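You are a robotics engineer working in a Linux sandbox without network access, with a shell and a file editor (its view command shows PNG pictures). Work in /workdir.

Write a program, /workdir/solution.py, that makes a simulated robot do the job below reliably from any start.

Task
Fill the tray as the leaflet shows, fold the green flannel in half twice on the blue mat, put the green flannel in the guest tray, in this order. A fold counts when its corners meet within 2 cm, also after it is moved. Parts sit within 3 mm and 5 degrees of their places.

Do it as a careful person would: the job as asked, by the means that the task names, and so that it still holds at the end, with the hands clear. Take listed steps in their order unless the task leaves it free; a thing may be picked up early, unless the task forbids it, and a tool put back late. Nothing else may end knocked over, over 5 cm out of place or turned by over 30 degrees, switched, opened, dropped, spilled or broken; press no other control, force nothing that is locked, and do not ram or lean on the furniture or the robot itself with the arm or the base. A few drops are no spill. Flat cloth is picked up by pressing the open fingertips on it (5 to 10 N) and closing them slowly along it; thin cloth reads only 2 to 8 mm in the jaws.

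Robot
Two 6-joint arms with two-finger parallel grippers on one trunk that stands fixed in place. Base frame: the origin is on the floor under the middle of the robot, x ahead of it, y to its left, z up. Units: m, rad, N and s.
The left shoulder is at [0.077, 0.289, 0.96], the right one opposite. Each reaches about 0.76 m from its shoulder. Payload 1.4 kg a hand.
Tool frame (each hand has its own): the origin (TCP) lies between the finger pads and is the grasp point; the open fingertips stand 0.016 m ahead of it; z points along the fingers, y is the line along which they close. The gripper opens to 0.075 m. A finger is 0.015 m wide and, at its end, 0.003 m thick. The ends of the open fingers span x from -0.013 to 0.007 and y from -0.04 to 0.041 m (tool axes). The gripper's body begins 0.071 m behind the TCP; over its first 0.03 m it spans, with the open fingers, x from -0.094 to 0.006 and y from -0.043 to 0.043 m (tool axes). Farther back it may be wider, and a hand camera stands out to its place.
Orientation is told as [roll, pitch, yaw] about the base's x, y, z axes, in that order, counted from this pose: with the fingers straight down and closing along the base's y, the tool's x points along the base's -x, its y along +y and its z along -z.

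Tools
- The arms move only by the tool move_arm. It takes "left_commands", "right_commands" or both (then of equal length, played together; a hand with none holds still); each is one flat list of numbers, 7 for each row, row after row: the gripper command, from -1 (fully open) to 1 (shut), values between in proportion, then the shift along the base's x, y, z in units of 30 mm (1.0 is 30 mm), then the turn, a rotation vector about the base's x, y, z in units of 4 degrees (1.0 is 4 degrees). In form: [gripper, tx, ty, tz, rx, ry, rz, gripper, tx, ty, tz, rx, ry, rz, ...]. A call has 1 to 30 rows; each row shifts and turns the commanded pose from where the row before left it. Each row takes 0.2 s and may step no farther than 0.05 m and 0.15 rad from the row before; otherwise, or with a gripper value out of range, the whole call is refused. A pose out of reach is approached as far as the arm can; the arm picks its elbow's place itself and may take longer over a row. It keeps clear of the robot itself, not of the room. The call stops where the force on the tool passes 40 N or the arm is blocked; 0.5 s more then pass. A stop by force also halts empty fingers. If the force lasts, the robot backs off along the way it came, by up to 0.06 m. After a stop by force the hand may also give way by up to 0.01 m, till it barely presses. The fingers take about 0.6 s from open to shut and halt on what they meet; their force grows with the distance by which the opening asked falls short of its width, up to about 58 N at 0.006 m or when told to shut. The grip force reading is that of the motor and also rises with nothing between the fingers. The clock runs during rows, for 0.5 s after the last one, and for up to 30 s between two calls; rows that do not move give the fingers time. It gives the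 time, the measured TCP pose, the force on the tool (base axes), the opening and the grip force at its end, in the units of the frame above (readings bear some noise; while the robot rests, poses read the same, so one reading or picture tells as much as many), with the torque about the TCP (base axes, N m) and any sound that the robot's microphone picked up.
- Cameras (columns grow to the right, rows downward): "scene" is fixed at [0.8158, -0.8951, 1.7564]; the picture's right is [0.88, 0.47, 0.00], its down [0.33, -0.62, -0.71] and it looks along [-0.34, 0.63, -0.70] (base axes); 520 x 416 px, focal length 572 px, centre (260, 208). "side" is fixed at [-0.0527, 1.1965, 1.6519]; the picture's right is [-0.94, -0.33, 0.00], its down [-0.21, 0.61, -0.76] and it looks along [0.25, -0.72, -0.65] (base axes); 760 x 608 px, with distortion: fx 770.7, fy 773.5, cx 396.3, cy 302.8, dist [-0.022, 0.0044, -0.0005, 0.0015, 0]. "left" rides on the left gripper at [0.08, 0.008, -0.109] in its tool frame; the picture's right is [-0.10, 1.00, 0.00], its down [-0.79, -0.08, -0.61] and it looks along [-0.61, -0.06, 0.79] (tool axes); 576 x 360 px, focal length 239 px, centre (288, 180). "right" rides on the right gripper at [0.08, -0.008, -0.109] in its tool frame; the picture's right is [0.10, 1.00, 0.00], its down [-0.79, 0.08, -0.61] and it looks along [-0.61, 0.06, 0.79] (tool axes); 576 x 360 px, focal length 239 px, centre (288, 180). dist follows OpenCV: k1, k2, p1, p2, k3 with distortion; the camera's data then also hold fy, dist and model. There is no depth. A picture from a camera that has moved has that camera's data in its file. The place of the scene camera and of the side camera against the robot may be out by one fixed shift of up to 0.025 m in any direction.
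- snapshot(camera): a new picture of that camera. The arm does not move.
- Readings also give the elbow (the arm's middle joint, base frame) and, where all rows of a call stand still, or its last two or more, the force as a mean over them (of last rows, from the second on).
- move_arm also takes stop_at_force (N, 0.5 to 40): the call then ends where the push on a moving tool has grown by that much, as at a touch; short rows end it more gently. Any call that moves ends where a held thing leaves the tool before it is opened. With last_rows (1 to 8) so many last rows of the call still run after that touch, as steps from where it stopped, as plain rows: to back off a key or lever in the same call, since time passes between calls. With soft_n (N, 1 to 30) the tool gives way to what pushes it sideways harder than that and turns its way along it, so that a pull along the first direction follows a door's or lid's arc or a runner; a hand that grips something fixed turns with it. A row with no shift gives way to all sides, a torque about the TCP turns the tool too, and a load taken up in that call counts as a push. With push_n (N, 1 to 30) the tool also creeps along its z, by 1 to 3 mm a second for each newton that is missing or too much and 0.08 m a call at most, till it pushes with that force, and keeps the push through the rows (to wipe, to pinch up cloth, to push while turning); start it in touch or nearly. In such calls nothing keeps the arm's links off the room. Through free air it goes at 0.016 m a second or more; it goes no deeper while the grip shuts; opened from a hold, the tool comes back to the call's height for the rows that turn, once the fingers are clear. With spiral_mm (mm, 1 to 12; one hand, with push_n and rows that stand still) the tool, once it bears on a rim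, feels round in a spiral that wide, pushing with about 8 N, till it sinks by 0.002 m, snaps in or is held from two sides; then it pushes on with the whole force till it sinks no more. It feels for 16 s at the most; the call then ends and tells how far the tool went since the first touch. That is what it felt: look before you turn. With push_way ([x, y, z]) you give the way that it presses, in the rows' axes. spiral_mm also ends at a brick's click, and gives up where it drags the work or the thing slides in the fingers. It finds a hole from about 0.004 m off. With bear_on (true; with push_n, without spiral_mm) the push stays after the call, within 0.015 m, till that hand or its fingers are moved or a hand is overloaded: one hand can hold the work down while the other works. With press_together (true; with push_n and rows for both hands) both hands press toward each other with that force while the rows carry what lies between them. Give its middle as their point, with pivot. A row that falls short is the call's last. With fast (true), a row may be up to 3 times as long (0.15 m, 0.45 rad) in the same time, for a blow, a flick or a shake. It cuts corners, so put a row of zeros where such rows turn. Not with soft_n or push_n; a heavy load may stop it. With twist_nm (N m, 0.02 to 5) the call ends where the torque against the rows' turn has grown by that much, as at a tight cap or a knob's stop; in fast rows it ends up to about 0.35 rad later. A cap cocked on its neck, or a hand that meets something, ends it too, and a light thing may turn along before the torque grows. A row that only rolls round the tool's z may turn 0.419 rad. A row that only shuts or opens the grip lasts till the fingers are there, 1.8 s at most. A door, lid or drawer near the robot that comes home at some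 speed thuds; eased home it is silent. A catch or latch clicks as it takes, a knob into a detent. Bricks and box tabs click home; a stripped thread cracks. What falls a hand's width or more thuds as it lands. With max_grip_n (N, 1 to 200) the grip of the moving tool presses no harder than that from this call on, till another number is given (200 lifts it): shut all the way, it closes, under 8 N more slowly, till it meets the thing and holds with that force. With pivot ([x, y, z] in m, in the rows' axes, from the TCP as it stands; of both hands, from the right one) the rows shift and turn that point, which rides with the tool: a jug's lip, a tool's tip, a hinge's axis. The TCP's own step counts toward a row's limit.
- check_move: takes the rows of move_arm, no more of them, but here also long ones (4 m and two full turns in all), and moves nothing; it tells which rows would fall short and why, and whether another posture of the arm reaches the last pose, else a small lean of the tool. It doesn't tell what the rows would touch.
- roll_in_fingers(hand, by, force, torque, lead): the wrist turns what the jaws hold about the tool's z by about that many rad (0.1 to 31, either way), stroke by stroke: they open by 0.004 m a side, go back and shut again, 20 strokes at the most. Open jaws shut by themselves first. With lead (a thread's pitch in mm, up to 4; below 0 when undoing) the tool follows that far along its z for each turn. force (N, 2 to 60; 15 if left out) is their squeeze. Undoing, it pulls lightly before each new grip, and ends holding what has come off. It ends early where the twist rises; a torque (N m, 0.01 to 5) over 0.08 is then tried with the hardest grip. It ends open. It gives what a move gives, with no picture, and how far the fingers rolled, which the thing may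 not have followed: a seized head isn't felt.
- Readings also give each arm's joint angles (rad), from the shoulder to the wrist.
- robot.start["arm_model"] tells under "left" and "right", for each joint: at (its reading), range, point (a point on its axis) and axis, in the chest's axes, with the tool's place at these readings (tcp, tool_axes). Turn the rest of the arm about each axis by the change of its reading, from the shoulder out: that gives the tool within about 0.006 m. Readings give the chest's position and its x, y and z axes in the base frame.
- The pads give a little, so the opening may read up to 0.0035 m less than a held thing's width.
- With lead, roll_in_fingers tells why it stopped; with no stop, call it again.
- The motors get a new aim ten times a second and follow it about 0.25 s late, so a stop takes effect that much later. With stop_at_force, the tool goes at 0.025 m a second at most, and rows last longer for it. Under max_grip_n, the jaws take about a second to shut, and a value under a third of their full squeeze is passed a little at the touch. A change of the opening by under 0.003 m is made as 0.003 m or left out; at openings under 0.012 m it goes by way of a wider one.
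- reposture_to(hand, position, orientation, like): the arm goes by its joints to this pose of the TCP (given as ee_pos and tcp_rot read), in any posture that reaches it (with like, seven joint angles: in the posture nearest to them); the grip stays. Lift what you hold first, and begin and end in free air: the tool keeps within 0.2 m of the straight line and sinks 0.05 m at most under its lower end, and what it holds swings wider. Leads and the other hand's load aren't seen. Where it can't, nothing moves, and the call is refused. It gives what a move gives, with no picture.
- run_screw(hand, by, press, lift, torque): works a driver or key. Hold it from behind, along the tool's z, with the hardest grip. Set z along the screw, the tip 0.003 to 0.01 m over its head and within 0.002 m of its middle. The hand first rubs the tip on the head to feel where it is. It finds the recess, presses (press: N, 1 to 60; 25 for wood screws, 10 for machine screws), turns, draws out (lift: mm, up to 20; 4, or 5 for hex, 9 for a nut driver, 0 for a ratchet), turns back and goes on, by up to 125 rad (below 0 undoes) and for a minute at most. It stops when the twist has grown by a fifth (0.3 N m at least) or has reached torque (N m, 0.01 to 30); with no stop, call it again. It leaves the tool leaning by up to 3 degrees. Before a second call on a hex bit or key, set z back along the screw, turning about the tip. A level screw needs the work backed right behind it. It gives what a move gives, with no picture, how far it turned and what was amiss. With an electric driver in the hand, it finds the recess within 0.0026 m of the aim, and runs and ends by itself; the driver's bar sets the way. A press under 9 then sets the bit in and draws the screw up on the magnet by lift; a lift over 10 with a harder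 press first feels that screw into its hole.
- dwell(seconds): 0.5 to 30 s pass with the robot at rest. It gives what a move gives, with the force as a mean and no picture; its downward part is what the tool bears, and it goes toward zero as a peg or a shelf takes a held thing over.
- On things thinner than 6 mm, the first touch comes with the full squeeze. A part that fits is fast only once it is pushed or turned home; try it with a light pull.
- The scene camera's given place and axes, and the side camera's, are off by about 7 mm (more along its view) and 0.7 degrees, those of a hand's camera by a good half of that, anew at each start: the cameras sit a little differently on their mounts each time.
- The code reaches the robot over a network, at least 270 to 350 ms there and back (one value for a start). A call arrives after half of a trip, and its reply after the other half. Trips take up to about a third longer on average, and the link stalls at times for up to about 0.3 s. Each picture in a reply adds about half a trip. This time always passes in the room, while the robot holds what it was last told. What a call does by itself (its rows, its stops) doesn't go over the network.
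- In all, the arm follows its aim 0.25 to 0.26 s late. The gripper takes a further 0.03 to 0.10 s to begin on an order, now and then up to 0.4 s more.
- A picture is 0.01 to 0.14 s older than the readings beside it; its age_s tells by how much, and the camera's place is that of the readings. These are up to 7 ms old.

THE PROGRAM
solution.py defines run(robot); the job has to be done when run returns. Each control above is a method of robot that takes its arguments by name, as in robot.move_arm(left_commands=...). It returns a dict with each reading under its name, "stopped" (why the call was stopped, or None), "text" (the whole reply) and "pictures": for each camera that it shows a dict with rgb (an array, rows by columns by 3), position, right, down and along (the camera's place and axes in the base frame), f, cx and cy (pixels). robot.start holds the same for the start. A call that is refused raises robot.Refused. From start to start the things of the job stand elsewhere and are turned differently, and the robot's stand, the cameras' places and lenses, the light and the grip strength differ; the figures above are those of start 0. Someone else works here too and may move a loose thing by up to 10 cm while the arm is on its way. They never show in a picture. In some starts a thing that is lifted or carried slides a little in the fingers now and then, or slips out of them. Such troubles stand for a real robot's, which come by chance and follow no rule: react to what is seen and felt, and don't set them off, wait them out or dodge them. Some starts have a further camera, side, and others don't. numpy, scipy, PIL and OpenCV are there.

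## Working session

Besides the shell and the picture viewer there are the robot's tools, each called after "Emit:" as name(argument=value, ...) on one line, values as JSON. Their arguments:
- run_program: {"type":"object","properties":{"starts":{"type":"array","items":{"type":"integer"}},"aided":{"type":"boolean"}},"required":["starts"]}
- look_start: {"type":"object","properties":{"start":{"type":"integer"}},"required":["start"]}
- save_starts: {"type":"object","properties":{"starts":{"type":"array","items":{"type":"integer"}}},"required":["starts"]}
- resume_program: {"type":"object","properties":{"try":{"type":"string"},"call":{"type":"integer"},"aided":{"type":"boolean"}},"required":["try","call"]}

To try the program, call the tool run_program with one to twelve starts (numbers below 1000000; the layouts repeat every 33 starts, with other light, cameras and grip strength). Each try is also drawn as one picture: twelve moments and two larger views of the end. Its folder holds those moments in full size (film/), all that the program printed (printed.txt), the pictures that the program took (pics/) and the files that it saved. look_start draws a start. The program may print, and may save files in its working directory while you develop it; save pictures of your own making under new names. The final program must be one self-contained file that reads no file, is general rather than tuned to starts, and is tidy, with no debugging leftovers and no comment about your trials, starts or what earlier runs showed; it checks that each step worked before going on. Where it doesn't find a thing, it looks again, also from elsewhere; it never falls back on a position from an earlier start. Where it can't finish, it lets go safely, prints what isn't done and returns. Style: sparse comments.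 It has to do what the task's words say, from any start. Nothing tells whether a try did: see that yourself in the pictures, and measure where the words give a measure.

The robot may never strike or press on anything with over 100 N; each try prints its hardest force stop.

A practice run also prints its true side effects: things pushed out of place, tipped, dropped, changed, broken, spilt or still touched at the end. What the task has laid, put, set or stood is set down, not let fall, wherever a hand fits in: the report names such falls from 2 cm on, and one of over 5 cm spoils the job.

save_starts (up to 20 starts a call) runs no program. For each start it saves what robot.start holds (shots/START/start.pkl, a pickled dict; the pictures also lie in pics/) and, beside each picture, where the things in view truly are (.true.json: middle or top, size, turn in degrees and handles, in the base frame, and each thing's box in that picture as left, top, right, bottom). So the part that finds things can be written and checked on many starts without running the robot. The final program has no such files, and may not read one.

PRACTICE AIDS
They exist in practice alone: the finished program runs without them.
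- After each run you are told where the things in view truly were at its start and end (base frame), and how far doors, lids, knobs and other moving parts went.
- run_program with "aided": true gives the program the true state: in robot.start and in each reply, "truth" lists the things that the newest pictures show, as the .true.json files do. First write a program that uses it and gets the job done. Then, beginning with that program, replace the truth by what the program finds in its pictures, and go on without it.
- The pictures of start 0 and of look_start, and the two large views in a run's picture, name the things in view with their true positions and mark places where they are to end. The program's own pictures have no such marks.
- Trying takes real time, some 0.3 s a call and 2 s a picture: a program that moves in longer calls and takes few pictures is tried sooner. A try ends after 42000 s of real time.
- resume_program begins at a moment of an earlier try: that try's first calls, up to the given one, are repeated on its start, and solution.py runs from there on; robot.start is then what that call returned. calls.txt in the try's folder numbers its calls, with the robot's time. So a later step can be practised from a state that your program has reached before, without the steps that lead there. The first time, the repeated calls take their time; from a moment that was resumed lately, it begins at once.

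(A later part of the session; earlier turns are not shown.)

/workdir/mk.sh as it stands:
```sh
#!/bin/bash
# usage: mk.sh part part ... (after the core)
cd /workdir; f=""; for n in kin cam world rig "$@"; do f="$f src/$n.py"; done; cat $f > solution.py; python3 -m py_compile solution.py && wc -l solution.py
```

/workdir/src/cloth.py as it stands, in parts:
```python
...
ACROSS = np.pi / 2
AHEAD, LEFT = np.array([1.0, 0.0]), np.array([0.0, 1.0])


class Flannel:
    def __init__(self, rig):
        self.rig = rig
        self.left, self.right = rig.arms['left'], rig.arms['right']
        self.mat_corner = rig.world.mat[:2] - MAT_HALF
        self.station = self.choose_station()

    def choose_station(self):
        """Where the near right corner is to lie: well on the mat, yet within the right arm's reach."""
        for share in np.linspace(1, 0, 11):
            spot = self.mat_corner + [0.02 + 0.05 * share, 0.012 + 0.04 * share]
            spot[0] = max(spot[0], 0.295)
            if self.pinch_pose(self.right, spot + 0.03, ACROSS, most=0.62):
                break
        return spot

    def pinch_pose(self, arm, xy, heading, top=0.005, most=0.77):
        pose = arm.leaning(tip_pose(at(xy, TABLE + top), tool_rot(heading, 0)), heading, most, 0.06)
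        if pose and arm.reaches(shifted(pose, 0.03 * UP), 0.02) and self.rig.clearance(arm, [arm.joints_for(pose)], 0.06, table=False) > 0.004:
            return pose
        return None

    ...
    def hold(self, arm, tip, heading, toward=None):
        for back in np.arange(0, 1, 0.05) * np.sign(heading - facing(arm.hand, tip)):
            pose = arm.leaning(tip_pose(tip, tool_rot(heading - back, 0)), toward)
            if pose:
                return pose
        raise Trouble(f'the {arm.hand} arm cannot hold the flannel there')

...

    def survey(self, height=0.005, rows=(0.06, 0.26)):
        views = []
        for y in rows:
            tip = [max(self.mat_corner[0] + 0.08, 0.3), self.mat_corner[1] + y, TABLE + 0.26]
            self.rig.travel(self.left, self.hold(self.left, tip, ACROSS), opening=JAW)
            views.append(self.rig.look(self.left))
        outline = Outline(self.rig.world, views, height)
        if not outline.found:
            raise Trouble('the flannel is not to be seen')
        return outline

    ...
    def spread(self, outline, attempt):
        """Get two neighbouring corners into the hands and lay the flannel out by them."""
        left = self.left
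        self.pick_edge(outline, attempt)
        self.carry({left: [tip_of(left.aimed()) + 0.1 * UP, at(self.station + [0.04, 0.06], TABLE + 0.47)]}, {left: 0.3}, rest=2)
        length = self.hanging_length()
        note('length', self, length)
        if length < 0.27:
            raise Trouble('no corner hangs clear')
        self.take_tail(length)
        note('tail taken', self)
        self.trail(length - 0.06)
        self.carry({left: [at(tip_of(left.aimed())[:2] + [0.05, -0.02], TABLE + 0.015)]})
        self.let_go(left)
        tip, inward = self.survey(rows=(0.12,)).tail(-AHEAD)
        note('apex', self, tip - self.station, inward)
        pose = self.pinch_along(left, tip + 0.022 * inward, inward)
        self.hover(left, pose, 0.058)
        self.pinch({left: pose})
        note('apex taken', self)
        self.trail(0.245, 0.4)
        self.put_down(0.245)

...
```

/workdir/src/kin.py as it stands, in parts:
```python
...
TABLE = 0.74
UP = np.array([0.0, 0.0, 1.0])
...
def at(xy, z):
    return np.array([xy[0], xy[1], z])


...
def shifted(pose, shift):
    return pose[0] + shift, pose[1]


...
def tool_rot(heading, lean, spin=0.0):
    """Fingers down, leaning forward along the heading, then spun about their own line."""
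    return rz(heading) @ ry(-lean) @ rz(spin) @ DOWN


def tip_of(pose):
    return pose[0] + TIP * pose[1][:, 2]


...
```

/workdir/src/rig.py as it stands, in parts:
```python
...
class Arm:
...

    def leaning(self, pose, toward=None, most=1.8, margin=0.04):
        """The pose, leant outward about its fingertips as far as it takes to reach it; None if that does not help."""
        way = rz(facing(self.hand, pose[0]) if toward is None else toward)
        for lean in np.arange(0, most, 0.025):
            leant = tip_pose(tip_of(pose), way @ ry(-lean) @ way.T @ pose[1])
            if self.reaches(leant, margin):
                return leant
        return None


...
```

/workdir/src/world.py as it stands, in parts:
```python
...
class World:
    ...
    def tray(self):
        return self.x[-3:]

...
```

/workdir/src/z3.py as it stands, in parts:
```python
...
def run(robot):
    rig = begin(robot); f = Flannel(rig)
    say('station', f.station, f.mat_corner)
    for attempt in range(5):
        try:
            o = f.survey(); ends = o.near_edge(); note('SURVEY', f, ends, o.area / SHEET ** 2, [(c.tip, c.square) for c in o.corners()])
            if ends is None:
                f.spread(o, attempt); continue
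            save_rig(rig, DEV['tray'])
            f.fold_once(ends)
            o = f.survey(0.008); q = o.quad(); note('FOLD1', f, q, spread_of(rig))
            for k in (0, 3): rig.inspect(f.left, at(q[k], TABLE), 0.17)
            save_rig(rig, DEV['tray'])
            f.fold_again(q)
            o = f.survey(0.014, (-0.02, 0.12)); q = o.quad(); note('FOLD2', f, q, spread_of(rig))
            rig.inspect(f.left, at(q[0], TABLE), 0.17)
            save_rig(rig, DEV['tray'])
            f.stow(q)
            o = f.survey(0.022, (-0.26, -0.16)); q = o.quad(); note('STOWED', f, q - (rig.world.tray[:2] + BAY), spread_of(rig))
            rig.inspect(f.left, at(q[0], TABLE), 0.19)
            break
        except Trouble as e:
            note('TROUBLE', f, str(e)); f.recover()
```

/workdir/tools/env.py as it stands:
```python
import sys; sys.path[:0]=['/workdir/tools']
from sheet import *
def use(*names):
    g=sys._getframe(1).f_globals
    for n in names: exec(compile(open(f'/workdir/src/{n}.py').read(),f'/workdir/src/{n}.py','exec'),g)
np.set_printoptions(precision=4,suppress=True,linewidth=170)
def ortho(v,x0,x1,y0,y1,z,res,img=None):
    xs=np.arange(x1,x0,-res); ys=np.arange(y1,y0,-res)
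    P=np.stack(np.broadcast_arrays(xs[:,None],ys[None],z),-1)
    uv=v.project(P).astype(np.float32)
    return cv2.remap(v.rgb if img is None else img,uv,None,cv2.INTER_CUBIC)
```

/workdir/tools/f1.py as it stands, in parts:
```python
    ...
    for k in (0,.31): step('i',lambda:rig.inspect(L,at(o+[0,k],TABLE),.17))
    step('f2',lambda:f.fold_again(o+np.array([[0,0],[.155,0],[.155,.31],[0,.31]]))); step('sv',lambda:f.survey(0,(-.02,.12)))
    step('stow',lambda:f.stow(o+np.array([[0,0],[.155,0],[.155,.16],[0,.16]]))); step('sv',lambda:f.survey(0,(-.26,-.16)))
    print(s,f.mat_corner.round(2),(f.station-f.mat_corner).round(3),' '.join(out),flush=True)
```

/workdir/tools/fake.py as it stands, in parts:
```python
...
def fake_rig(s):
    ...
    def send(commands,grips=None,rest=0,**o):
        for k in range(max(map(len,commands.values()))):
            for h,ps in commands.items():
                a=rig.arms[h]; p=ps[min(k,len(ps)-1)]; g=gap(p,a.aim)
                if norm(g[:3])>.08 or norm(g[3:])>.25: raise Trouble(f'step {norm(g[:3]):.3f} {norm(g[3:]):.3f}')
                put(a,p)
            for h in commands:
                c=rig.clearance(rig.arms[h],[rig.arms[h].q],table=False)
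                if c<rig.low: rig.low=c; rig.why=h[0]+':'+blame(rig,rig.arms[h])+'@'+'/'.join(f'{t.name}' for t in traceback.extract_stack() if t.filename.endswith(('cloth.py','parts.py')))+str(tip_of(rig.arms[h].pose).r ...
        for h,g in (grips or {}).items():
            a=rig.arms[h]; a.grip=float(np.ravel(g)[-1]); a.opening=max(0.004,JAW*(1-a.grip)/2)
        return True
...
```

```bash
cd /workdir; python3 - <<'E'
s=open('src/cloth.py').read()
s=s.replace('''            spot = self.mat_corner + [0.02 + 0.05 * share, 0.012 + 0.04 * share]
            spot[0] = max(spot[0], 0.295)
''','''            roomy = np.maximum(self.mat_corner + [0.06, 0.052], [0.295, 0.15])
            tight = np.maximum(self.mat_corner + [0.02, 0.012], [0.295, 0.1])
            spot = tight + share * (roomy - tight)
''')
s=s.replace("heading, most, 0.06)","heading, most, 0.06, LEAST_LEAN[arm.hand])")
s=s.replace("tool_rot(heading - back, 0)), toward)","tool_rot(heading - back, 0)), toward, least=LEAST_LEAN[arm.hand])")
s=s.replace("np.array([0.0, 1.0])\n","np.array([0.0, 1.0])\nLEAST_LEAN = {'left': 0.0, 'right': 0.35}\n",1)
open('src/cloth.py','w').write(s)
s=open('src/rig.py').read()
s=s.replace("most=1.8, margin=0.04):","most=1.8, margin=0.04, least=0.0):").replace("np.arange(0, most, 0.025)","np.arange(least, most, 0.025)")
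open('src/rig.py','w').write(s)
s=open('tools/fake.py').read()
s=s.replace("if c<rig.low:","if c<rig.low and tip_of(rig.arms[h].pose)[2]>.742:")
open('tools/fake.py','w').write(s)
E
cd tools; python3 f1.py
```

```text
0 [0.27 0.14] [0.06  0.052] . spread:-5 l:arm#-1@spread/pinch[0.38 0.33 0.81] . . . . . . . . .
1 [0.32 0.04] [0.06  0.105] . spread:-23 l:arm#-400@spread/survey[0.47 0.2  0.98] . . . . . . . . .
2 [0.22 0.09] [0.075 0.055] . spread:2 l:arm#-1@spread/trail/both/carry/move[0.36 0.32 0.86] . . . . . . . . .
4 [0.27 0.04] [0.06  0.105] . spread:-17 l:arm#-360@spread/hover[0.35 0.17 1.  ] . . . . . . . . .
5 [0.32 0.19] [0.024 0.016] . spread:-8 l:arm#-1@spread/pinch[0.4  0.34 0.79] . . . . . . . . .
6 [0.27 0.09] [0.06  0.055] . spread:-2 l:arm#-1@spread/pinch[0.38 0.28 0.81] . . . . . . . . .Traceback (most recent call last):
  File "/workdir/tools/f1.py", line 25, in <module>
    step('sv',f.survey); step('spread',lambda:f.spread(None,0)); step('sv',f.survey)
                         ~~~~^^^^^^^^^^^^^^^^^^^^^^^^^^^^^^^^^^
  File "/workdir/tools/f1.py", line 22, in step
    try: fn(); out.append(f'{n}:{rig.low*1000:.0f} {rig.why}' if rig.low<.01 else '.')
         ~~^^
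  File "/workdir/tools/f1.py", line 25, in <lambda>
    step('sv',f.survey); step('spread',lambda:f.spread(None,0)); step('sv',f.survey)
                                              ~~~~~~~~^^^^^^^^
  File "/workdir/src/cloth.py", line 201, in spread
    self.take_tail(length)
    ~~~~~~~~~~~~~~^^^^^^^^
  File "/workdir/src/cloth.py", line 162, in take_tail
    self.rig.travel(arm, arm.leaning(shifted(self.pinch_pose(arm, self.station, ACROSS), 0.09 * UP - [0.01, 0.02, 0])), opening=JAW)
                                     ~~~~~~~^^^^^^^^^^^^^^^^^^^^^^^^^^^^^^^^^^^^^^^^^^^^^^^^^^^^^^^^^^^^^^^^^^^^^^^^^
  File "/workdir/src/kin.py", line 85, in shifted
    return pose[0] + shift, pose[1]
           ~~~~^^^
TypeError: 'NoneType' object is not subscriptable
```

```bash
cd /workdir; python3 - <<'E'
s=open('src/cloth.py').read()
s=s.replace('''        self.station = self.choose_station()
''','''        self.station = self.choose_station()
        self.lookout = self.hold(self.right, at(self.station - [0.01, 0.02], TABLE + 0.1), ACROSS)
''')
s=s.replace("arm.leaning(shifted(self.pinch_pose(arm, self.station, ACROSS), 0.09 * UP - [0.01, 0.02, 0]))","self.lookout")
s=s.replace('''    def survey(self, height=0.005, rows=(0.06, 0.26)):
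        views = []
        for y in rows:
            tip = [max(self.mat_corner[0] + 0.08, 0.3), self.mat_corner[1] + y, TABLE + 0.26]''','''    def survey(self, height=0.005, rows=None):
        views = []
        for y in (self.mat_corner[1] + 0.06, self.station[1] + 0.21) if rows is None else rows:
            tip = [max(self.mat_corner[0] + 0.08, 0.3), y, TABLE + 0.26]''')
s=s.replace("self.survey(rows=(0.12,))","self.survey(rows=[self.station[1] + 0.1])")
open('src/cloth.py','w').write(s)
for fn in ('src/z3.py','tools/f1.py'):
    s=open(fn).read()
    s=s.replace("(-0.02, 0.12)","f.station[1] + np.array([-0.05, 0.09])").replace("(-.02,.12)","f.station[1] + np.array([-0.05, 0.09])")
    s=s.replace("(-0.26, -0.16)","rig.world.tray[1] + np.array([-0.1, 0.02])").replace("(-.26,-.16)","rig.world.tray[1] + np.array([-0.1, 0.02])")
    open(fn,'w').write(s)
E
cd tools; python3 f1.py
```

```text
0 [0.27 0.14] [0.06  0.052] . spread:-5 l:arm#-1@spread/pinch[0.38 0.33 0.81] . . . . . . . . .
1 [0.32 0.04] [0.06  0.105] . spread:-1 r:arm#-59@spread/trail/both/carry/move[0.55 0.17 0.91] . . . . . . . . .
2 [0.22 0.09] [0.075 0.055] . spread:2 l:arm#-1@spread/trail/both/carry/move[0.36 0.32 0.86] . . . . . . . . .
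4 [0.27 0.04] [0.06  0.105] . spread:-2 l:arm#-1@spread/pinch[0.38 0.28 0.81] . . . . . . . . .
5 [0.32 0.19] [0.024 0.016] . spread:-8 l:arm#-1@spread/pinch[0.4  0.34 0.79] . . . . . . . . .
6 [0.27 0.09] [0.06  0.055] . spread:-2 l:arm#-1@spread/pinch[0.38 0.28 0.81] . . . . . . . . .
8 [0.27 0.19] [0.042 0.032] . spread:-3 l:arm#-1@spread/hover[0.37 0.36 0.82] . . . . . . . . .
9 [0.22 0.14] [0.075 0.048] . spread:0 l:arm#-1@spread/hover[0.35 0.32 0.82] . . . . . . . . .
11 [0.17 0.19] [0.125 0.044] . spread:-0 l:arm#-1@spread/pinch[0.35 0.37 0.81] . . . . . . . . .
15 [0.17 0.24] [0.125 0.012] . spread:-1 l:arm#-1@spread/pinch[0.35 0.39 0.79] . . . . . . . . .
18 [0.22 0.04] [0.075 0.105] . spread:2 l:arm#-1@spread/trail/both/carry/move[0.36 0.32 0.86] . . . . . . . . .
24 [0.32 0.09] [0.06  0.055] . spread:-1 r:arm#-59@spread/trail/both/carry/move[0.55 0.17 0.91] . . . . . . . . .
27 [0.22 0.24] [0.075 0.012] . spread:-1 l:arm#-1@spread/pinch[0.35 0.39 0.79] . . . . . . . . .
31 [0.27 0.24] [0.025 0.012] . spread:-1 l:arm#-1@spread/pinch[0.35 0.39 0.79] . . . . . . . . .
```

```bash
cd /workdir; ./mk.sh setup outline cloth z0 z3 dev
```

```text
1655 solution.py
```

Emit:
run_program(starts=[0,1,2,4,5,8,10,11,15,18,27,31], aided=true)

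```text
start 0: the program ran to its end; ended at 430 s after 154 calls; force stops 0; side effects: none; picture: runs/022_start0/film.png
truly, at the start (base frame, m): green mini bottle middle [0.665, -0.061, 0.781], turned 22.0 degrees; orange mini bottle middle [0.614, -0.189, 0.781], turned -105.0 degrees; pink mini bottle middle [0.569, -0.277, 0.781], turned 121.0 degrees; mini toothpaste middle [0.668, -0.148, 0.782], turned 118.0 degrees; teal dish middle [0.326, -0.172, 0.749], turned -90.0 degrees; lilac soap middle [0.413, -0.186, 0.751], turned -32.0 degrees; china pot middle [0.439, -0.294, 0.762], turned -32.0 degrees; red votive candle middle [0.5, -0.188, 0.754], turned 49.0 degrees; bamboo lid middle [0.354, -0.287, 0.753], turned 105.0 degrees; green flannel middle [0.51, 0.286, 0.764], its own corners [[0.596, 0.283, 0.748], [0.507, 0.253, 0.743], [0.554, 0.227, 0.76], [0.446, 0.427, 0.744]], 22% lying open; blue mat top [0.48, 0.425, 0.74], turned 90.0 degrees; guest tray top [0.398, 0.0, 0.748], turned -90.0 degrees; guest tray middle [0.455, 0.0, 0.754], turned -90.0 degrees
truly, at the end (base frame, m): green mini bottle middle [0.665, -0.061, 0.781], turned 22.0 degrees; orange mini bottle middle [0.614, -0.189, 0.781], turned -105.0 degrees; pink mini bottle middle [0.569, -0.277, 0.781], turned 121.0 degrees; mini toothpaste middle [0.668, -0.148, 0.782], turned 118.0 degrees; teal dish middle [0.326, -0.172, 0.749], turned -90.0 degrees; lilac soap middle [0.413, -0.186, 0.751], turned -32.0 degrees; china pot middle [0.439, -0.294, 0.762], turned -32.0 degrees; red votive candle middle [0.5, -0.188, 0.754], turned 49.0 degrees; bamboo lid middle [0.354, -0.287, 0.753], turned 105.0 degrees; green flannel middle [0.428, 0.364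, 0.751], its own corners [[0.44, 0.458, 0.751], [0.379, 0.265, 0.748], [0.334, 0.199, 0.743], [0.313, 0.513, 0.749]], 55% lying open; blue mat top [0.48, 0.425, 0.74], turned 90.0 degrees; guest tray top [0.398, 0.0, 0.748], turned -90.0 degrees; yellow t-shirt middle [0.783, 0.585, 0.764], its own corners (two of the hem, then the upper outer ends) [[0.757, 0.537, 0.742], [0.726, 0.603, 0.742], [0.752, 0.632, 0.741], [0.84, 0.506, 0.746]], the middle of its top edge [0.779, 0.635, 0.75], 26% lying open; folded cream t-shirt middle [0.449, 0.804, 0.77], turned -89.0 degrees; folded pink t-shirt middle [0.446, 0.811, 0.79], turned -90.0 degrees; folded blue t-shirt middle [0.453, 0.808, 0.75], turned -91.0 degrees

start 1: the program ran to its end; ended at 446 s after 173 calls; force stops 0; side effects: none; picture: runs/022_start1/film.png
truly, at the start (base frame, m): green mini bottle middle [0.536, -0.273, 0.781], turned -89.0 degrees; orange mini bottle middle [0.63, -0.428, 0.781], turned -82.0 degrees; pink mini bottle middle [0.675, -0.314, 0.781], turned 114.0 degrees; mini toothpaste middle [0.674, -0.256, 0.782], turned -103.0 degrees; teal dish middle [0.369, -0.289, 0.749], turned 71.0 degrees; lilac soap middle [0.467, -0.291, 0.751], turned -112.0 degrees; china pot middle [0.523, -0.386, 0.762], turned 83.0 degrees; red votive candle middle [0.706, -0.375, 0.754], turned -124.0 degrees; bamboo lid middle [0.424, -0.379, 0.753], turned 77.0 degrees; green flannel middle [0.526, 0.249, 0.764], its own corners [[0.609, 0.267, 0.748], [0.528, 0.223, 0.743], [0.589, 0.216, 0.75], [0.437, 0.372, 0.743]], 21% lying open; blue mat top [0.53, 0.325, 0.74], turned 90.0 degrees; guest tray top [0.448, -0.1, 0.748], turned -90.0 degrees; guest tray middle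 [0.505, -0.1, 0.754], turned -90.0 degrees
truly, at the end (base frame, m): green mini bottle middle [0.536, -0.273, 0.781], turned -89.0 degrees; orange mini bottle middle [0.63, -0.428, 0.781], turned -82.0 degrees; pink mini bottle middle [0.675, -0.314, 0.781], turned 114.0 degrees; mini toothpaste middle [0.674, -0.256, 0.782], turned -103.0 degrees; teal dish middle [0.369, -0.289, 0.749], turned 71.0 degrees; lilac soap middle [0.467, -0.291, 0.751], turned -112.0 degrees; china pot middle [0.523, -0.386, 0.762], turned 83.0 degrees; red votive candle middle [0.706, -0.375, 0.754], turned -124.0 degrees; bamboo lid middle [0.424, -0.379, 0.753], turned 77.0 degrees; green flannel middle [0.478, 0.304, 0.751], its own corners [[0.366, 0.451, 0.752], [0.425, 0.174, 0.743], [0.416, 0.21, 0.751], [0.488, 0.332, 0.754]], 54% lying open; blue mat top [0.53, 0.325, 0.74], turned 90.0 degrees; guest tray top [0.448, -0.1, 0.748], turned -90.0 degrees; folded cream t-shirt middle [0.499, 0.704, 0.77], turned -89.0 degrees; folded pink t-shirt middle [0.496, 0.711, 0.79], turned -90.0 degrees; folded blue t-shirt middle [0.503, 0.708, 0.75], turned -91.0 degrees; yellow t-shirt middle [0.833, 0.485, 0.764], its own corners (two of the hem, then the upper outer ends) [[0.807, 0.437, 0.742], [0.776, 0.503, 0.742], [0.802, 0.532, 0.741], [0.89, 0.406, 0.746]], the middle of its top edge [0.829, 0.535, 0.75], 26% lying open

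start 2: the program ran to its end; ended at 500 s after 190 calls; force stops 0; side effects: none; picture: runs/022_start2/film.png
truly, at the start (base frame, m): green mini bottle middle [0.484, -0.312, 0.781], turned 25.0 degrees; orange mini bottle middle [0.557, -0.269, 0.781], turned 180.0 degrees; pink mini bottle middle [0.586, -0.36, 0.781], turned -149.0 degrees; mini toothpaste middle [0.378, -0.36, 0.782], turned -60.0 degrees; teal dish middle [0.289, -0.229, 0.749], turned -91.0 degrees; lilac soap middle [0.36, -0.208, 0.751], turned -96.0 degrees; china pot middle [0.312, -0.322, 0.762], turned 76.0 degrees; red votive candle middle [0.61, -0.131, 0.754], turned -76.0 degrees; bamboo lid middle [0.473, -0.238, 0.753], turned 68.0 degrees; green flannel middle [0.465, 0.23, 0.764], its own corners [[0.541, 0.268, 0.754], [0.481, 0.2, 0.744], [0.532, 0.205, 0.761], [0.343, 0.319, 0.743]], 23% lying open; blue mat top [0.43, 0.375, 0.74], turned 90.0 degrees; guest tray top [0.348, -0.05, 0.748], turned -90.0 degrees; guest tray middle [0.405, -0.05, 0.754], turned -90.0 degrees
truly, at the end (base frame, m): green mini bottle middle [0.484, -0.312, 0.781], turned 25.0 degrees; orange mini bottle middle [0.557, -0.269, 0.781], turned 180.0 degrees; pink mini bottle middle [0.586, -0.36, 0.781], turned -149.0 degrees; mini toothpaste middle [0.378, -0.36, 0.782], turned -60.0 degrees; teal dish middle [0.289, -0.229, 0.749], turned -91.0 degrees; lilac soap middle [0.36, -0.208, 0.751], turned -96.0 degrees; china pot middle [0.312, -0.322, 0.762], turned 76.0 degrees; red votive candle middle [0.61, -0.131, 0.754], turned -76.0 degrees; bamboo lid middle [0.473, -0.238, 0.753], turned 68.0 degrees; green flannel middle [0.391, 0.32, 0.755], its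 own corners [[0.491, 0.347, 0.743], [0.365, 0.182, 0.774], [0.371, 0.23, 0.757], [0.39, 0.345, 0.753]], 31% lying open; blue mat top [0.43, 0.375, 0.74], turned 90.0 degrees; guest tray top [0.348, -0.05, 0.748], turned -90.0 degrees; yellow t-shirt middle [0.733, 0.535, 0.764], its own corners (two of the hem, then the upper outer ends) [[0.707, 0.487, 0.742], [0.676, 0.553, 0.742], [0.702, 0.582, 0.741], [0.79, 0.456, 0.746]], the middle of its top edge [0.729, 0.585, 0.75], 26% lying open; folded cream t-shirt middle [0.399, 0.754, 0.77], turned -89.0 degrees; folded pink t-shirt middle [0.396, 0.761, 0.79], turned -90.0 degrees; folded blue t-shirt middle [0.403, 0.758, 0.75], turned -91.0 degrees

start 4: the program ran to its end; ended at 388 s after 144 calls; force stops 0; side effects: none; picture: runs/022_start4/film.png
truly, at the start (base frame, m): green mini bottle middle [0.486, -0.259, 0.781], turned 156.0 degrees; orange mini bottle middle [0.667, -0.344, 0.781], turned 94.0 degrees; pink mini bottle middle [0.305, -0.247, 0.781], turned -176.0 degrees; mini toothpaste middle [0.657, -0.404, 0.782], turned -177.0 degrees; teal dish middle [0.395, -0.266, 0.749], turned 89.0 degrees; lilac soap middle [0.43, -0.352, 0.751], turned 29.0 degrees; china pot middle [0.601, -0.32, 0.762], turned 166.0 degrees; red votive candle middle [0.512, -0.409, 0.754], turned 168.0 degrees; bamboo lid middle [0.345, -0.372, 0.753], turned -112.0 degrees; green flannel middle [0.526, 0.157, 0.764], its own corners [[0.612, 0.175, 0.749], [0.527, 0.133, 0.743], [0.583, 0.119, 0.752], [0.439, 0.28, 0.743]], 21% lying open; blue mat top [0.48, 0.325, 0.74], turned 90.0 degrees; guest tray top [0.398, -0.1, 0.748], turned -90.0 degrees; guest tray middle [0.455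, -0.1, 0.754], turned -90.0 degrees
truly, at the end (base frame, m): green mini bottle middle [0.486, -0.259, 0.781], turned 156.0 degrees; orange mini bottle middle [0.667, -0.344, 0.781], turned 94.0 degrees; pink mini bottle middle [0.305, -0.247, 0.781], turned -176.0 degrees; mini toothpaste middle [0.657, -0.404, 0.782], turned -177.0 degrees; teal dish middle [0.395, -0.266, 0.749], turned 89.0 degrees; lilac soap middle [0.43, -0.352, 0.751], turned 29.0 degrees; china pot middle [0.601, -0.32, 0.762], turned 166.0 degrees; red votive candle middle [0.512, -0.409, 0.754], turned 168.0 degrees; bamboo lid middle [0.345, -0.372, 0.753], turned -112.0 degrees; green flannel middle [0.403, -0.107, 0.764], its own corners [[0.325, -0.156, 0.771], [0.33, -0.121, 0.752], [0.365, -0.193, 0.751], [0.331, -0.159, 0.768]], 25% lying open; blue mat top [0.48, 0.325, 0.74], turned 90.0 degrees; guest tray top [0.398, -0.1, 0.748], turned -90.0 degrees; guest tray middle [0.455, -0.1, 0.754], turned -90.0 degrees; leaflet middle [0.797, -0.16, 0.873], turned -91.0 degrees

start 5: the program ran to its end; ended at 254 s after 91 calls; force stops 0; side effects: face towel is still touched; picture: runs/022_start5/film.png
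truly, at the start (base frame, m): green mini bottle middle [0.535, -0.169, 0.781], turned -31.0 degrees; orange mini bottle middle [0.682, -0.115, 0.781], turned -180.0 degrees; pink mini bottle middle [0.537, -0.244, 0.781], turned 113.0 degrees; mini toothpaste middle [0.612, -0.108, 0.782], turned 159.0 degrees; teal dish middle [0.383, -0.125, 0.749], turned 84.0 degrees; lilac soap middle [0.465, -0.142, 0.751], turned -88.0 degrees; china pot middle [0.461, -0.227, 0.762], turned -163.0 degrees; red votive candle middle [0.656, -0.214, 0.754], turned -156.0 degrees; bamboo lid middle [0.348, -0.223, 0.753], turned 81.0 degrees; green flannel middle [0.527, 0.393, 0.766], its own corners [[0.6, 0.493, 0.743], [0.539, 0.367, 0.743], [0.591, 0.388, 0.763], [0.418, 0.483, 0.743]], 26% lying open; blue mat top [0.53, 0.475, 0.74], turned 90.0 degrees; guest tray top [0.448, 0.05, 0.748], turned -90.0 degrees; guest tray middle [0.505, 0.05, 0.754], turned -90.0 degrees
truly, at the end (base frame, m): green mini bottle middle [0.535, -0.169, 0.781], turned -31.0 degrees; orange mini bottle middle [0.682, -0.115, 0.781], turned -180.0 degrees; pink mini bottle middle [0.537, -0.244, 0.781], turned 113.0 degrees; mini toothpaste middle [0.612, -0.108, 0.782], turned 159.0 degrees; teal dish middle [0.383, -0.125, 0.749], turned 84.0 degrees; lilac soap middle [0.465, -0.142, 0.751], turned -88.0 degrees; china pot middle [0.461, -0.227, 0.762], turned -163.0 degrees; red votive candle middle [0.656, -0.214, 0.754], turned -156.0 degrees; bamboo lid middle [0.348, -0.223, 0.753], turned 81.0 degrees; green flannel middle [0.497, 0.37, 0.783], its own corners [[0.373, 0.525, 0.747], [0.383, 0.21, 0.745], [0.536, 0.214, 0.851], [0.543, 0.526, 0.859]], 59% lying open; blue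 mat top [0.53, 0.475, 0.74], turned 90.0 degrees; guest tray top [0.448, 0.05, 0.748], turned -90.0 degrees; guest tray middle [0.505, 0.05, 0.754], turned -90.0 degrees; yellow t-shirt middle [0.833, 0.635, 0.764], its own corners (two of the hem, then the upper outer ends) [[0.807, 0.587, 0.742], [0.776, 0.653, 0.742], [0.802, 0.682, 0.741], [0.89, 0.556, 0.746]], the middle of its top edge [0.829, 0.685, 0.75], 26% lying open; folded cream t-shirt middle [0.499, 0.854, 0.77], turned -89.0 degrees; folded pink t-shirt middle [0.496, 0.861, 0.79], turned -90.0 degrees

start 8: the program ran to its end; ended at 609 s after 208 calls; force stops 0; side effects: none; picture: runs/022_start8/film.png
truly, at the start (base frame, m): green mini bottle middle [0.576, -0.099, 0.781], turned 129.0 degrees; orange mini bottle middle [0.567, -0.234, 0.781], turned 175.0 degrees; pink mini bottle middle [0.504, -0.212, 0.781], turned -125.0 degrees; mini toothpaste middle [0.449, -0.225, 0.782], turned 65.0 degrees; teal dish middle [0.34, -0.16, 0.749], turned -84.0 degrees; lilac soap middle [0.415, -0.109, 0.751], turned -78.0 degrees; china pot middle [0.495, -0.107, 0.762], turned 149.0 degrees; red votive candle middle [0.587, -0.168, 0.754], turned -28.0 degrees; bamboo lid middle [0.38, -0.256, 0.753], turned 78.0 degrees; green flannel middle [0.451, 0.326, 0.764], its own corners [[0.553, 0.374, 0.744], [0.45, 0.294, 0.743], [0.499, 0.268, 0.744], [0.374, 0.459, 0.743]], 24% lying open; blue mat top [0.48, 0.475, 0.74], turned 90.0 degrees; guest tray top [0.398, 0.05, 0.748], turned -90.0 degrees; guest tray middle [0.455, 0.05, 0.754], turned -90.0 degrees
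truly, at the end (base frame, m): green mini bottle middle [0.576, -0.099, 0.781], turned 129.0 degrees; orange mini bottle middle [0.567, -0.234, 0.781], turned 175.0 degrees; pink mini bottle middle [0.504, -0.212, 0.781], turned -125.0 degrees; mini toothpaste middle [0.449, -0.225, 0.782], turned 65.0 degrees; teal dish middle [0.34, -0.16, 0.749], turned -84.0 degrees; lilac soap middle [0.415, -0.109, 0.751], turned -78.0 degrees; china pot middle [0.495, -0.107, 0.762], turned 149.0 degrees; red votive candle middle [0.587, -0.168, 0.754], turned -28.0 degrees; bamboo lid middle [0.38, -0.256, 0.753], turned 78.0 degrees; green flannel middle [0.384, 0.479, 0.754], its own corners [[0.304, 0.515, 0.76], [0.273, 0.408, 0.749], [0.255, 0.47, 0.743], [0.432, 0.404, 0.748]], 36% lying open; blue mat top [0.48, 0.475, 0.74], turned 90.0 degrees; guest tray top [0.398, 0.05, 0.748], turned -90.0 degrees; yellow t-shirt middle [0.783, 0.635, 0.764], its own corners (two of the hem, then the upper outer ends) [[0.757, 0.587, 0.742], [0.726, 0.653, 0.742], [0.752, 0.682, 0.741], [0.84, 0.556, 0.746]], the middle of its top edge [0.779, 0.685, 0.75], 26% lying open; folded cream t-shirt middle [0.449, 0.854, 0.77], turned -89.0 degrees; folded pink t-shirt middle [0.446, 0.861, 0.79], turned -90.0 degrees; folded blue t-shirt middle [0.453, 0.858, 0.75], turned -91.0 degrees

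start 10: the program ran to its end; ended at 575 s after 203 calls; force stops 0; side effects: none; picture: runs/022_start10/film.png
truly, at the start (base frame, m): green mini bottle middle [0.602, -0.314, 0.781], turned -179.0 degrees; orange mini bottle middle [0.532, -0.281, 0.781], turned 100.0 degrees; pink mini bottle middle [0.293, -0.266, 0.781], turned -176.0 degrees; mini toothpaste middle [0.406, -0.165, 0.782], turned 78.0 degrees; teal dish middle [0.247, -0.172, 0.749], turned -66.0 degrees; lilac soap middle [0.341, -0.172, 0.751], turned -158.0 degrees; china pot middle [0.466, -0.261, 0.762], turned -29.0 degrees; red votive candle middle [0.522, -0.183, 0.754], turned 86.0 degrees; bamboo lid middle [0.228, -0.276, 0.753], turned -104.0 degrees; green flannel middle [0.469, 0.302, 0.764], its own corners [[0.552, 0.327, 0.744], [0.474, 0.277, 0.743], [0.534, 0.274, 0.76], [0.374, 0.419, 0.745]], 21% lying open; blue mat top [0.43, 0.425, 0.74], turned 90.0 degrees; guest tray top [0.348, 0.0, 0.748], turned -90.0 degrees; guest tray middle [0.405, 0.0, 0.754], turned -90.0 degrees
truly, at the end (base frame, m): green mini bottle middle [0.602, -0.314, 0.781], turned -179.0 degrees; orange mini bottle middle [0.532, -0.281, 0.781], turned 100.0 degrees; pink mini bottle middle [0.293, -0.266, 0.781], turned -176.0 degrees; mini toothpaste middle [0.406, -0.165, 0.782], turned 78.0 degrees; teal dish middle [0.247, -0.172, 0.749], turned -66.0 degrees; lilac soap middle [0.341, -0.172, 0.751], turned -158.0 degrees; china pot middle [0.466, -0.261, 0.762], turned -29.0 degrees; red votive candle middle [0.522, -0.183, 0.754], turned 86.0 degrees; bamboo lid middle [0.228, -0.276, 0.753], turned -104.0 degrees; green flannel middle [0.374,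 0.361, 0.747], its own corners [[0.392, 0.395, 0.751], [0.311, 0.292, 0.748], [0.247, 0.201, 0.745], [0.251, 0.517, 0.744]], 67% lying open; blue mat top [0.43, 0.425, 0.74], turned 90.0 degrees; guest tray top [0.348, 0.0, 0.748], turned -90.0 degrees; yellow t-shirt middle [0.732, 0.585, 0.764], its own corners (two of the hem, then the upper outer ends) [[0.706, 0.537, 0.742], [0.675, 0.603, 0.742], [0.701, 0.633, 0.741], [0.789, 0.506, 0.746]], the middle of its top edge [0.728, 0.636, 0.75], 26% lying open; folded cream t-shirt middle [0.399, 0.804, 0.77], turned -89.0 degrees; folded pink t-shirt middle [0.395, 0.811, 0.79], turned -90.0 degrees; folded blue t-shirt middle [0.402, 0.808, 0.75], turned -91.0 degrees

start 11: the program ran to its end; ended at 541 s after 189 calls; force stops 0; side effects: none; picture: runs/022_start11/film.png
truly, at the start (base frame, m): green mini bottle middle [0.42, -0.285, 0.781], turned 129.0 degrees; orange mini bottle middle [0.567, -0.222, 0.781], turned -17.0 degrees; pink mini bottle middle [0.47, -0.154, 0.781], turned -4.0 degrees; mini toothpaste middle [0.38, -0.102, 0.782], turned 74.0 degrees; teal dish middle [0.308, -0.155, 0.749], turned 106.0 degrees; lilac soap middle [0.532, -0.117, 0.751], turned 91.0 degrees; china pot middle [0.349, -0.264, 0.762], turned -33.0 degrees; red votive candle middle [0.391, -0.173, 0.754], turned -133.0 degrees; bamboo lid middle [0.22, -0.177, 0.753], turned 40.0 degrees; green flannel middle [0.429, 0.385, 0.767], its own corners [[0.505, 0.47, 0.767], [0.441, 0.364, 0.743], [0.496, 0.391, 0.758], [0.328, 0.479, 0.743]], 22% lying open; blue mat top [0.38, 0.475, 0.74], turned 90.0 degrees; guest tray top [0.298, 0.05, 0.748], turned -90.0 degrees; guest tray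 middle [0.355, 0.05, 0.754], turned -90.0 degrees
truly, at the end (base frame, m): green mini bottle middle [0.42, -0.285, 0.781], turned 129.0 degrees; orange mini bottle middle [0.567, -0.222, 0.781], turned -17.0 degrees; pink mini bottle middle [0.47, -0.154, 0.781], turned -4.0 degrees; mini toothpaste middle [0.38, -0.102, 0.782], turned 74.0 degrees; teal dish middle [0.308, -0.155, 0.749], turned 106.0 degrees; lilac soap middle [0.532, -0.117, 0.751], turned 91.0 degrees; china pot middle [0.349, -0.264, 0.762], turned -33.0 degrees; red votive candle middle [0.391, -0.173, 0.754], turned -133.0 degrees; bamboo lid middle [0.22, -0.177, 0.753], turned 40.0 degrees; green flannel middle [0.448, 0.489, 0.764], its own corners [[0.436, 0.532, 0.743], [0.369, 0.409, 0.751], [0.391, 0.49, 0.743], [0.5, 0.51, 0.743]], 20% lying open; blue mat top [0.38, 0.475, 0.74], turned 90.0 degrees; guest tray top [0.298, 0.05, 0.748], turned -90.0 degrees; yellow t-shirt middle [0.683, 0.635, 0.764], its own corners (two of the hem, then the upper outer ends) [[0.657, 0.587, 0.742], [0.626, 0.653, 0.742], [0.652, 0.682, 0.741], [0.74, 0.556, 0.746]], the middle of its top edge [0.679, 0.685, 0.75], 26% lying open; folded cream t-shirt middle [0.349, 0.854, 0.77], turned -89.0 degrees; folded pink t-shirt middle [0.346, 0.861, 0.79], turned -90.0 degrees; folded blue t-shirt middle [0.353, 0.858, 0.75], turned -91.0 degrees

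start 15: the program ran to its end; ended at 656 s after 226 calls; force stops 0; side effects: none; picture: runs/022_start15/film.png
truly, at the start (base frame, m): green mini bottle middle [0.448, -0.092, 0.781], turned -130.0 degrees; orange mini bottle middle [0.381, -0.175, 0.781], turned -68.0 degrees; pink mini bottle middle [0.194, -0.051, 0.781], turned -68.0 degrees; mini toothpaste middle [0.523, -0.159, 0.782], turned -101.0 degrees; teal dish middle [0.32, -0.084, 0.749], turned 1.0 degrees; lilac soap middle [0.201, -0.198, 0.751], turned -156.0 degrees; china pot middle [0.305, -0.204, 0.762], turned 17.0 degrees; red votive candle middle [0.515, -0.053, 0.754], turned -26.0 degrees; bamboo lid middle [0.22, -0.13, 0.753], turned 7.0 degrees; green flannel middle [0.456, 0.425, 0.765], its own corners [[0.562, 0.461, 0.744], [0.457, 0.39, 0.744], [0.496, 0.349, 0.746], [0.377, 0.564, 0.745]], 24% lying open; blue mat top [0.38, 0.525, 0.74], turned 90.0 degrees; guest tray top [0.298, 0.1, 0.748], turned -90.0 degrees; guest tray middle [0.355, 0.1, 0.754], turned -90.0 degrees
truly, at the end (base frame, m): green mini bottle middle [0.448, -0.092, 0.781], turned -130.0 degrees; orange mini bottle middle [0.381, -0.175, 0.781], turned -68.0 degrees; pink mini bottle middle [0.194, -0.051, 0.781], turned -68.0 degrees; mini toothpaste middle [0.523, -0.159, 0.782], turned -101.0 degrees; teal dish middle [0.32, -0.084, 0.749], turned 1.0 degrees; lilac soap middle [0.201, -0.198, 0.751], turned -156.0 degrees; china pot middle [0.305, -0.204, 0.762], turned 17.0 degrees; red votive candle middle [0.515, -0.053, 0.754], turned -26.0 degrees; bamboo lid middle [0.22, -0.13, 0.753], turned 7.0 degrees; green flannel middle [0.456, 0.489, 0.751],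 its own corners [[0.378, 0.298, 0.743], [0.445, 0.537, 0.753], [0.341, 0.617, 0.752], [0.43, 0.542, 0.783]], 40% lying open; blue mat top [0.38, 0.525, 0.74], turned 90.0 degrees; guest tray top [0.298, 0.1, 0.748], turned -90.0 degrees; yellow t-shirt middle [0.682, 0.685, 0.764], its own corners (two of the hem, then the upper outer ends) [[0.656, 0.637, 0.742], [0.625, 0.703, 0.742], [0.651, 0.732, 0.741], [0.739, 0.606, 0.746]], the middle of its top edge [0.678, 0.736, 0.75], 26% lying open; folded cream t-shirt middle [0.349, 0.904, 0.77], turned -89.0 degrees; folded pink t-shirt middle [0.345, 0.911, 0.79], turned -90.0 degrees; folded blue t-shirt middle [0.352, 0.908, 0.75], turned -91.0 degrees

start 18: the program ran to its end; ended at 330 s after 114 calls; force stops 0; side effects: none; picture: runs/022_start18/film.png
truly, at the start (base frame, m): green mini bottle middle [0.362, -0.352, 0.781], turned -119.0 degrees; orange mini bottle middle [0.528, -0.388, 0.781], turned 168.0 degrees; pink mini bottle middle [0.501, -0.314, 0.781], turned 33.0 degrees; mini toothpaste middle [0.514, -0.245, 0.782], turned -159.0 degrees; teal dish middle [0.261, -0.274, 0.749], turned -111.0 degrees; lilac soap middle [0.588, -0.278, 0.751], turned 97.0 degrees; china pot middle [0.3, -0.433, 0.762], turned 31.0 degrees; red votive candle middle [0.619, -0.373, 0.754], turned 3.0 degrees; bamboo lid middle [0.389, -0.283, 0.753], turned -143.0 degrees; green flannel middle [0.48, 0.215, 0.763], its own corners [[0.553, 0.305, 0.744], [0.493, 0.182, 0.743], [0.546, 0.185, 0.751], [0.366, 0.314, 0.743]], 24% lying open; blue mat top [0.43, 0.325, 0.74], turned 90.0 degrees; guest tray top [0.348, -0.1, 0.748], turned -90.0 degrees; guest tray middle [0.405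, -0.1, 0.754], turned -90.0 degrees
truly, at the end (base frame, m): green mini bottle middle [0.362, -0.352, 0.781], turned -119.0 degrees; orange mini bottle middle [0.528, -0.388, 0.781], turned 168.0 degrees; pink mini bottle middle [0.501, -0.314, 0.781], turned 33.0 degrees; mini toothpaste middle [0.514, -0.245, 0.782], turned -159.0 degrees; teal dish middle [0.261, -0.274, 0.749], turned -111.0 degrees; lilac soap middle [0.588, -0.278, 0.751], turned 97.0 degrees; china pot middle [0.3, -0.433, 0.762], turned 31.0 degrees; red votive candle middle [0.619, -0.373, 0.754], turned 3.0 degrees; bamboo lid middle [0.389, -0.283, 0.753], turned -143.0 degrees; green flannel middle [0.414, 0.398, 0.761], its own corners [[0.399, 0.353, 0.743], [0.401, 0.411, 0.743], [0.395, 0.453, 0.757], [0.396, 0.334, 0.743]], 24% lying open; blue mat top [0.43, 0.325, 0.74], turned 90.0 degrees; guest tray top [0.348, -0.1, 0.748], turned -90.0 degrees; yellow t-shirt middle [0.733, 0.485, 0.764], its own corners (two of the hem, then the upper outer ends) [[0.707, 0.437, 0.742], [0.676, 0.503, 0.742], [0.702, 0.532, 0.741], [0.79, 0.406, 0.746]], the middle of its top edge [0.729, 0.535, 0.75], 26% lying open; folded cream t-shirt middle [0.399, 0.704, 0.77], turned -89.0 degrees; folded pink t-shirt middle [0.396, 0.711, 0.79], turned -90.0 degrees; folded blue t-shirt middle [0.403, 0.708, 0.75], turned -91.0 degrees

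start 27: the program ran to its end; ended at 699 s after 221 calls; force stops 0; side effects: none; picture: runs/022_start27/film.png
truly, at the start (base frame, m): green mini bottle middle [0.369, -0.141, 0.781], turned -86.0 degrees; orange mini bottle middle [0.456, -0.22, 0.781], turned -81.0 degrees; pink mini bottle middle [0.615, -0.047, 0.781], turned -59.0 degrees; mini toothpaste middle [0.502, -0.093, 0.782], turned 25.0 degrees; teal dish middle [0.268, -0.084, 0.749], turned -86.0 degrees; lilac soap middle [0.364, -0.084, 0.751], turned 11.0 degrees; china pot middle [0.363, -0.213, 0.762], turned -14.0 degrees; red votive candle middle [0.519, -0.161, 0.754], turned 90.0 degrees; bamboo lid middle [0.247, -0.189, 0.753], turned 98.0 degrees; green flannel middle [0.411, 0.392, 0.765], its own corners [[0.489, 0.431, 0.749], [0.426, 0.362, 0.744], [0.474, 0.364, 0.762], [0.29, 0.483, 0.744]], 22% lying open; blue mat top [0.43, 0.525, 0.74], turned 90.0 degrees; guest tray top [0.348, 0.1, 0.748], turned -90.0 degrees; guest tray middle [0.405, 0.1, 0.754], turned -90.0 degrees
truly, at the end (base frame, m): green mini bottle middle [0.369, -0.141, 0.781], turned -86.0 degrees; orange mini bottle middle [0.456, -0.22, 0.781], turned -81.0 degrees; pink mini bottle middle [0.615, -0.047, 0.781], turned -59.0 degrees; mini toothpaste middle [0.502, -0.093, 0.782], turned 25.0 degrees; teal dish middle [0.268, -0.084, 0.749], turned -86.0 degrees; lilac soap middle [0.364, -0.084, 0.751], turned 11.0 degrees; china pot middle [0.363, -0.213, 0.762], turned -14.0 degrees; red votive candle middle [0.519, -0.161, 0.754], turned 90.0 degrees; bamboo lid middle [0.247, -0.189, 0.753], turned 98.0 degrees; green flannel middle [0.401, 0.397, 0.748],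 its own corners [[0.315, 0.245, 0.749], [0.419, 0.23, 0.75], [0.399, 0.526, 0.749], [0.277, 0.551, 0.745]], 62% lying open; blue mat top [0.43, 0.525, 0.74], turned 90.0 degrees; guest tray top [0.348, 0.1, 0.748], turned -90.0 degrees; yellow t-shirt middle [0.733, 0.685, 0.764], its own corners (two of the hem, then the upper outer ends) [[0.707, 0.637, 0.742], [0.676, 0.703, 0.742], [0.702, 0.732, 0.741], [0.79, 0.606, 0.746]], the middle of its top edge [0.729, 0.735, 0.75], 26% lying open; folded cream t-shirt middle [0.399, 0.904, 0.77], turned -89.0 degrees; folded pink t-shirt middle [0.396, 0.911, 0.79], turned -90.0 degrees; folded blue t-shirt middle [0.403, 0.908, 0.75], turned -91.0 degrees

start 31: the program ran to its end; ended at 471 s after 165 calls; force stops 0; side effects: none; picture: runs/022_start31/film.png
truly, at the start (base frame, m): green mini bottle middle [0.588, -0.173, 0.781], turned -10.0 degrees; orange mini bottle middle [0.545, -0.077, 0.781], turned 97.0 degrees; pink mini bottle middle [0.664, -0.101, 0.781], turned 84.0 degrees; mini toothpaste middle [0.676, 0.07, 0.782], turned 18.0 degrees; teal dish middle [0.339, -0.072, 0.749], turned -15.0 degrees; lilac soap middle [0.489, -0.175, 0.751], turned 145.0 degrees; china pot middle [0.479, -0.091, 0.762], turned -15.0 degrees; red votive candle middle [0.599, -0.119, 0.754], turned -83.0 degrees; bamboo lid middle [0.319, -0.154, 0.753], turned -102.0 degrees; green flannel middle [0.427, 0.426, 0.763], its own corners [[0.511, 0.504, 0.744], [0.443, 0.394, 0.743], [0.493, 0.394, 0.751], [0.313, 0.527, 0.743]], 24% lying open; blue mat top [0.48, 0.525, 0.74], turned 90.0 degrees; guest tray top [0.398, 0.1, 0.748], turned -90.0 degrees; guest tray middle [0.455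, 0.1, 0.754], turned -90.0 degrees
truly, at the end (base frame, m): green mini bottle middle [0.588, -0.173, 0.781], turned -10.0 degrees; orange mini bottle middle [0.545, -0.077, 0.781], turned 97.0 degrees; pink mini bottle middle [0.664, -0.101, 0.781], turned 84.0 degrees; mini toothpaste middle [0.676, 0.07, 0.782], turned 18.0 degrees; teal dish middle [0.339, -0.072, 0.749], turned -15.0 degrees; lilac soap middle [0.489, -0.175, 0.751], turned 145.0 degrees; china pot middle [0.479, -0.091, 0.762], turned -15.0 degrees; red votive candle middle [0.599, -0.119, 0.754], turned -83.0 degrees; bamboo lid middle [0.319, -0.154, 0.753], turned -102.0 degrees; green flannel middle [0.422, 0.512, 0.761], its own corners [[0.324, 0.495, 0.746], [0.377, 0.515, 0.743], [0.369, 0.469, 0.749], [0.392, 0.55, 0.81]], 23% lying open; blue mat top [0.48, 0.525, 0.74], turned 90.0 degrees; guest tray top [0.398, 0.1, 0.748], turned -90.0 degrees; yellow t-shirt middle [0.782, 0.685, 0.764], its own corners (two of the hem, then the upper outer ends) [[0.756, 0.637, 0.742], [0.725, 0.703, 0.742], [0.751, 0.733, 0.741], [0.839, 0.606, 0.746]], the middle of its top edge [0.778, 0.736, 0.75], 26% lying open; guest tray middle [0.455, 0.1, 0.754], turned -90.0 degrees; folded cream t-shirt middle [0.449, 0.904, 0.77], turned -89.0 degrees; folded pink t-shirt middle [0.445, 0.911, 0.79], turned -90.0 degrees
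```

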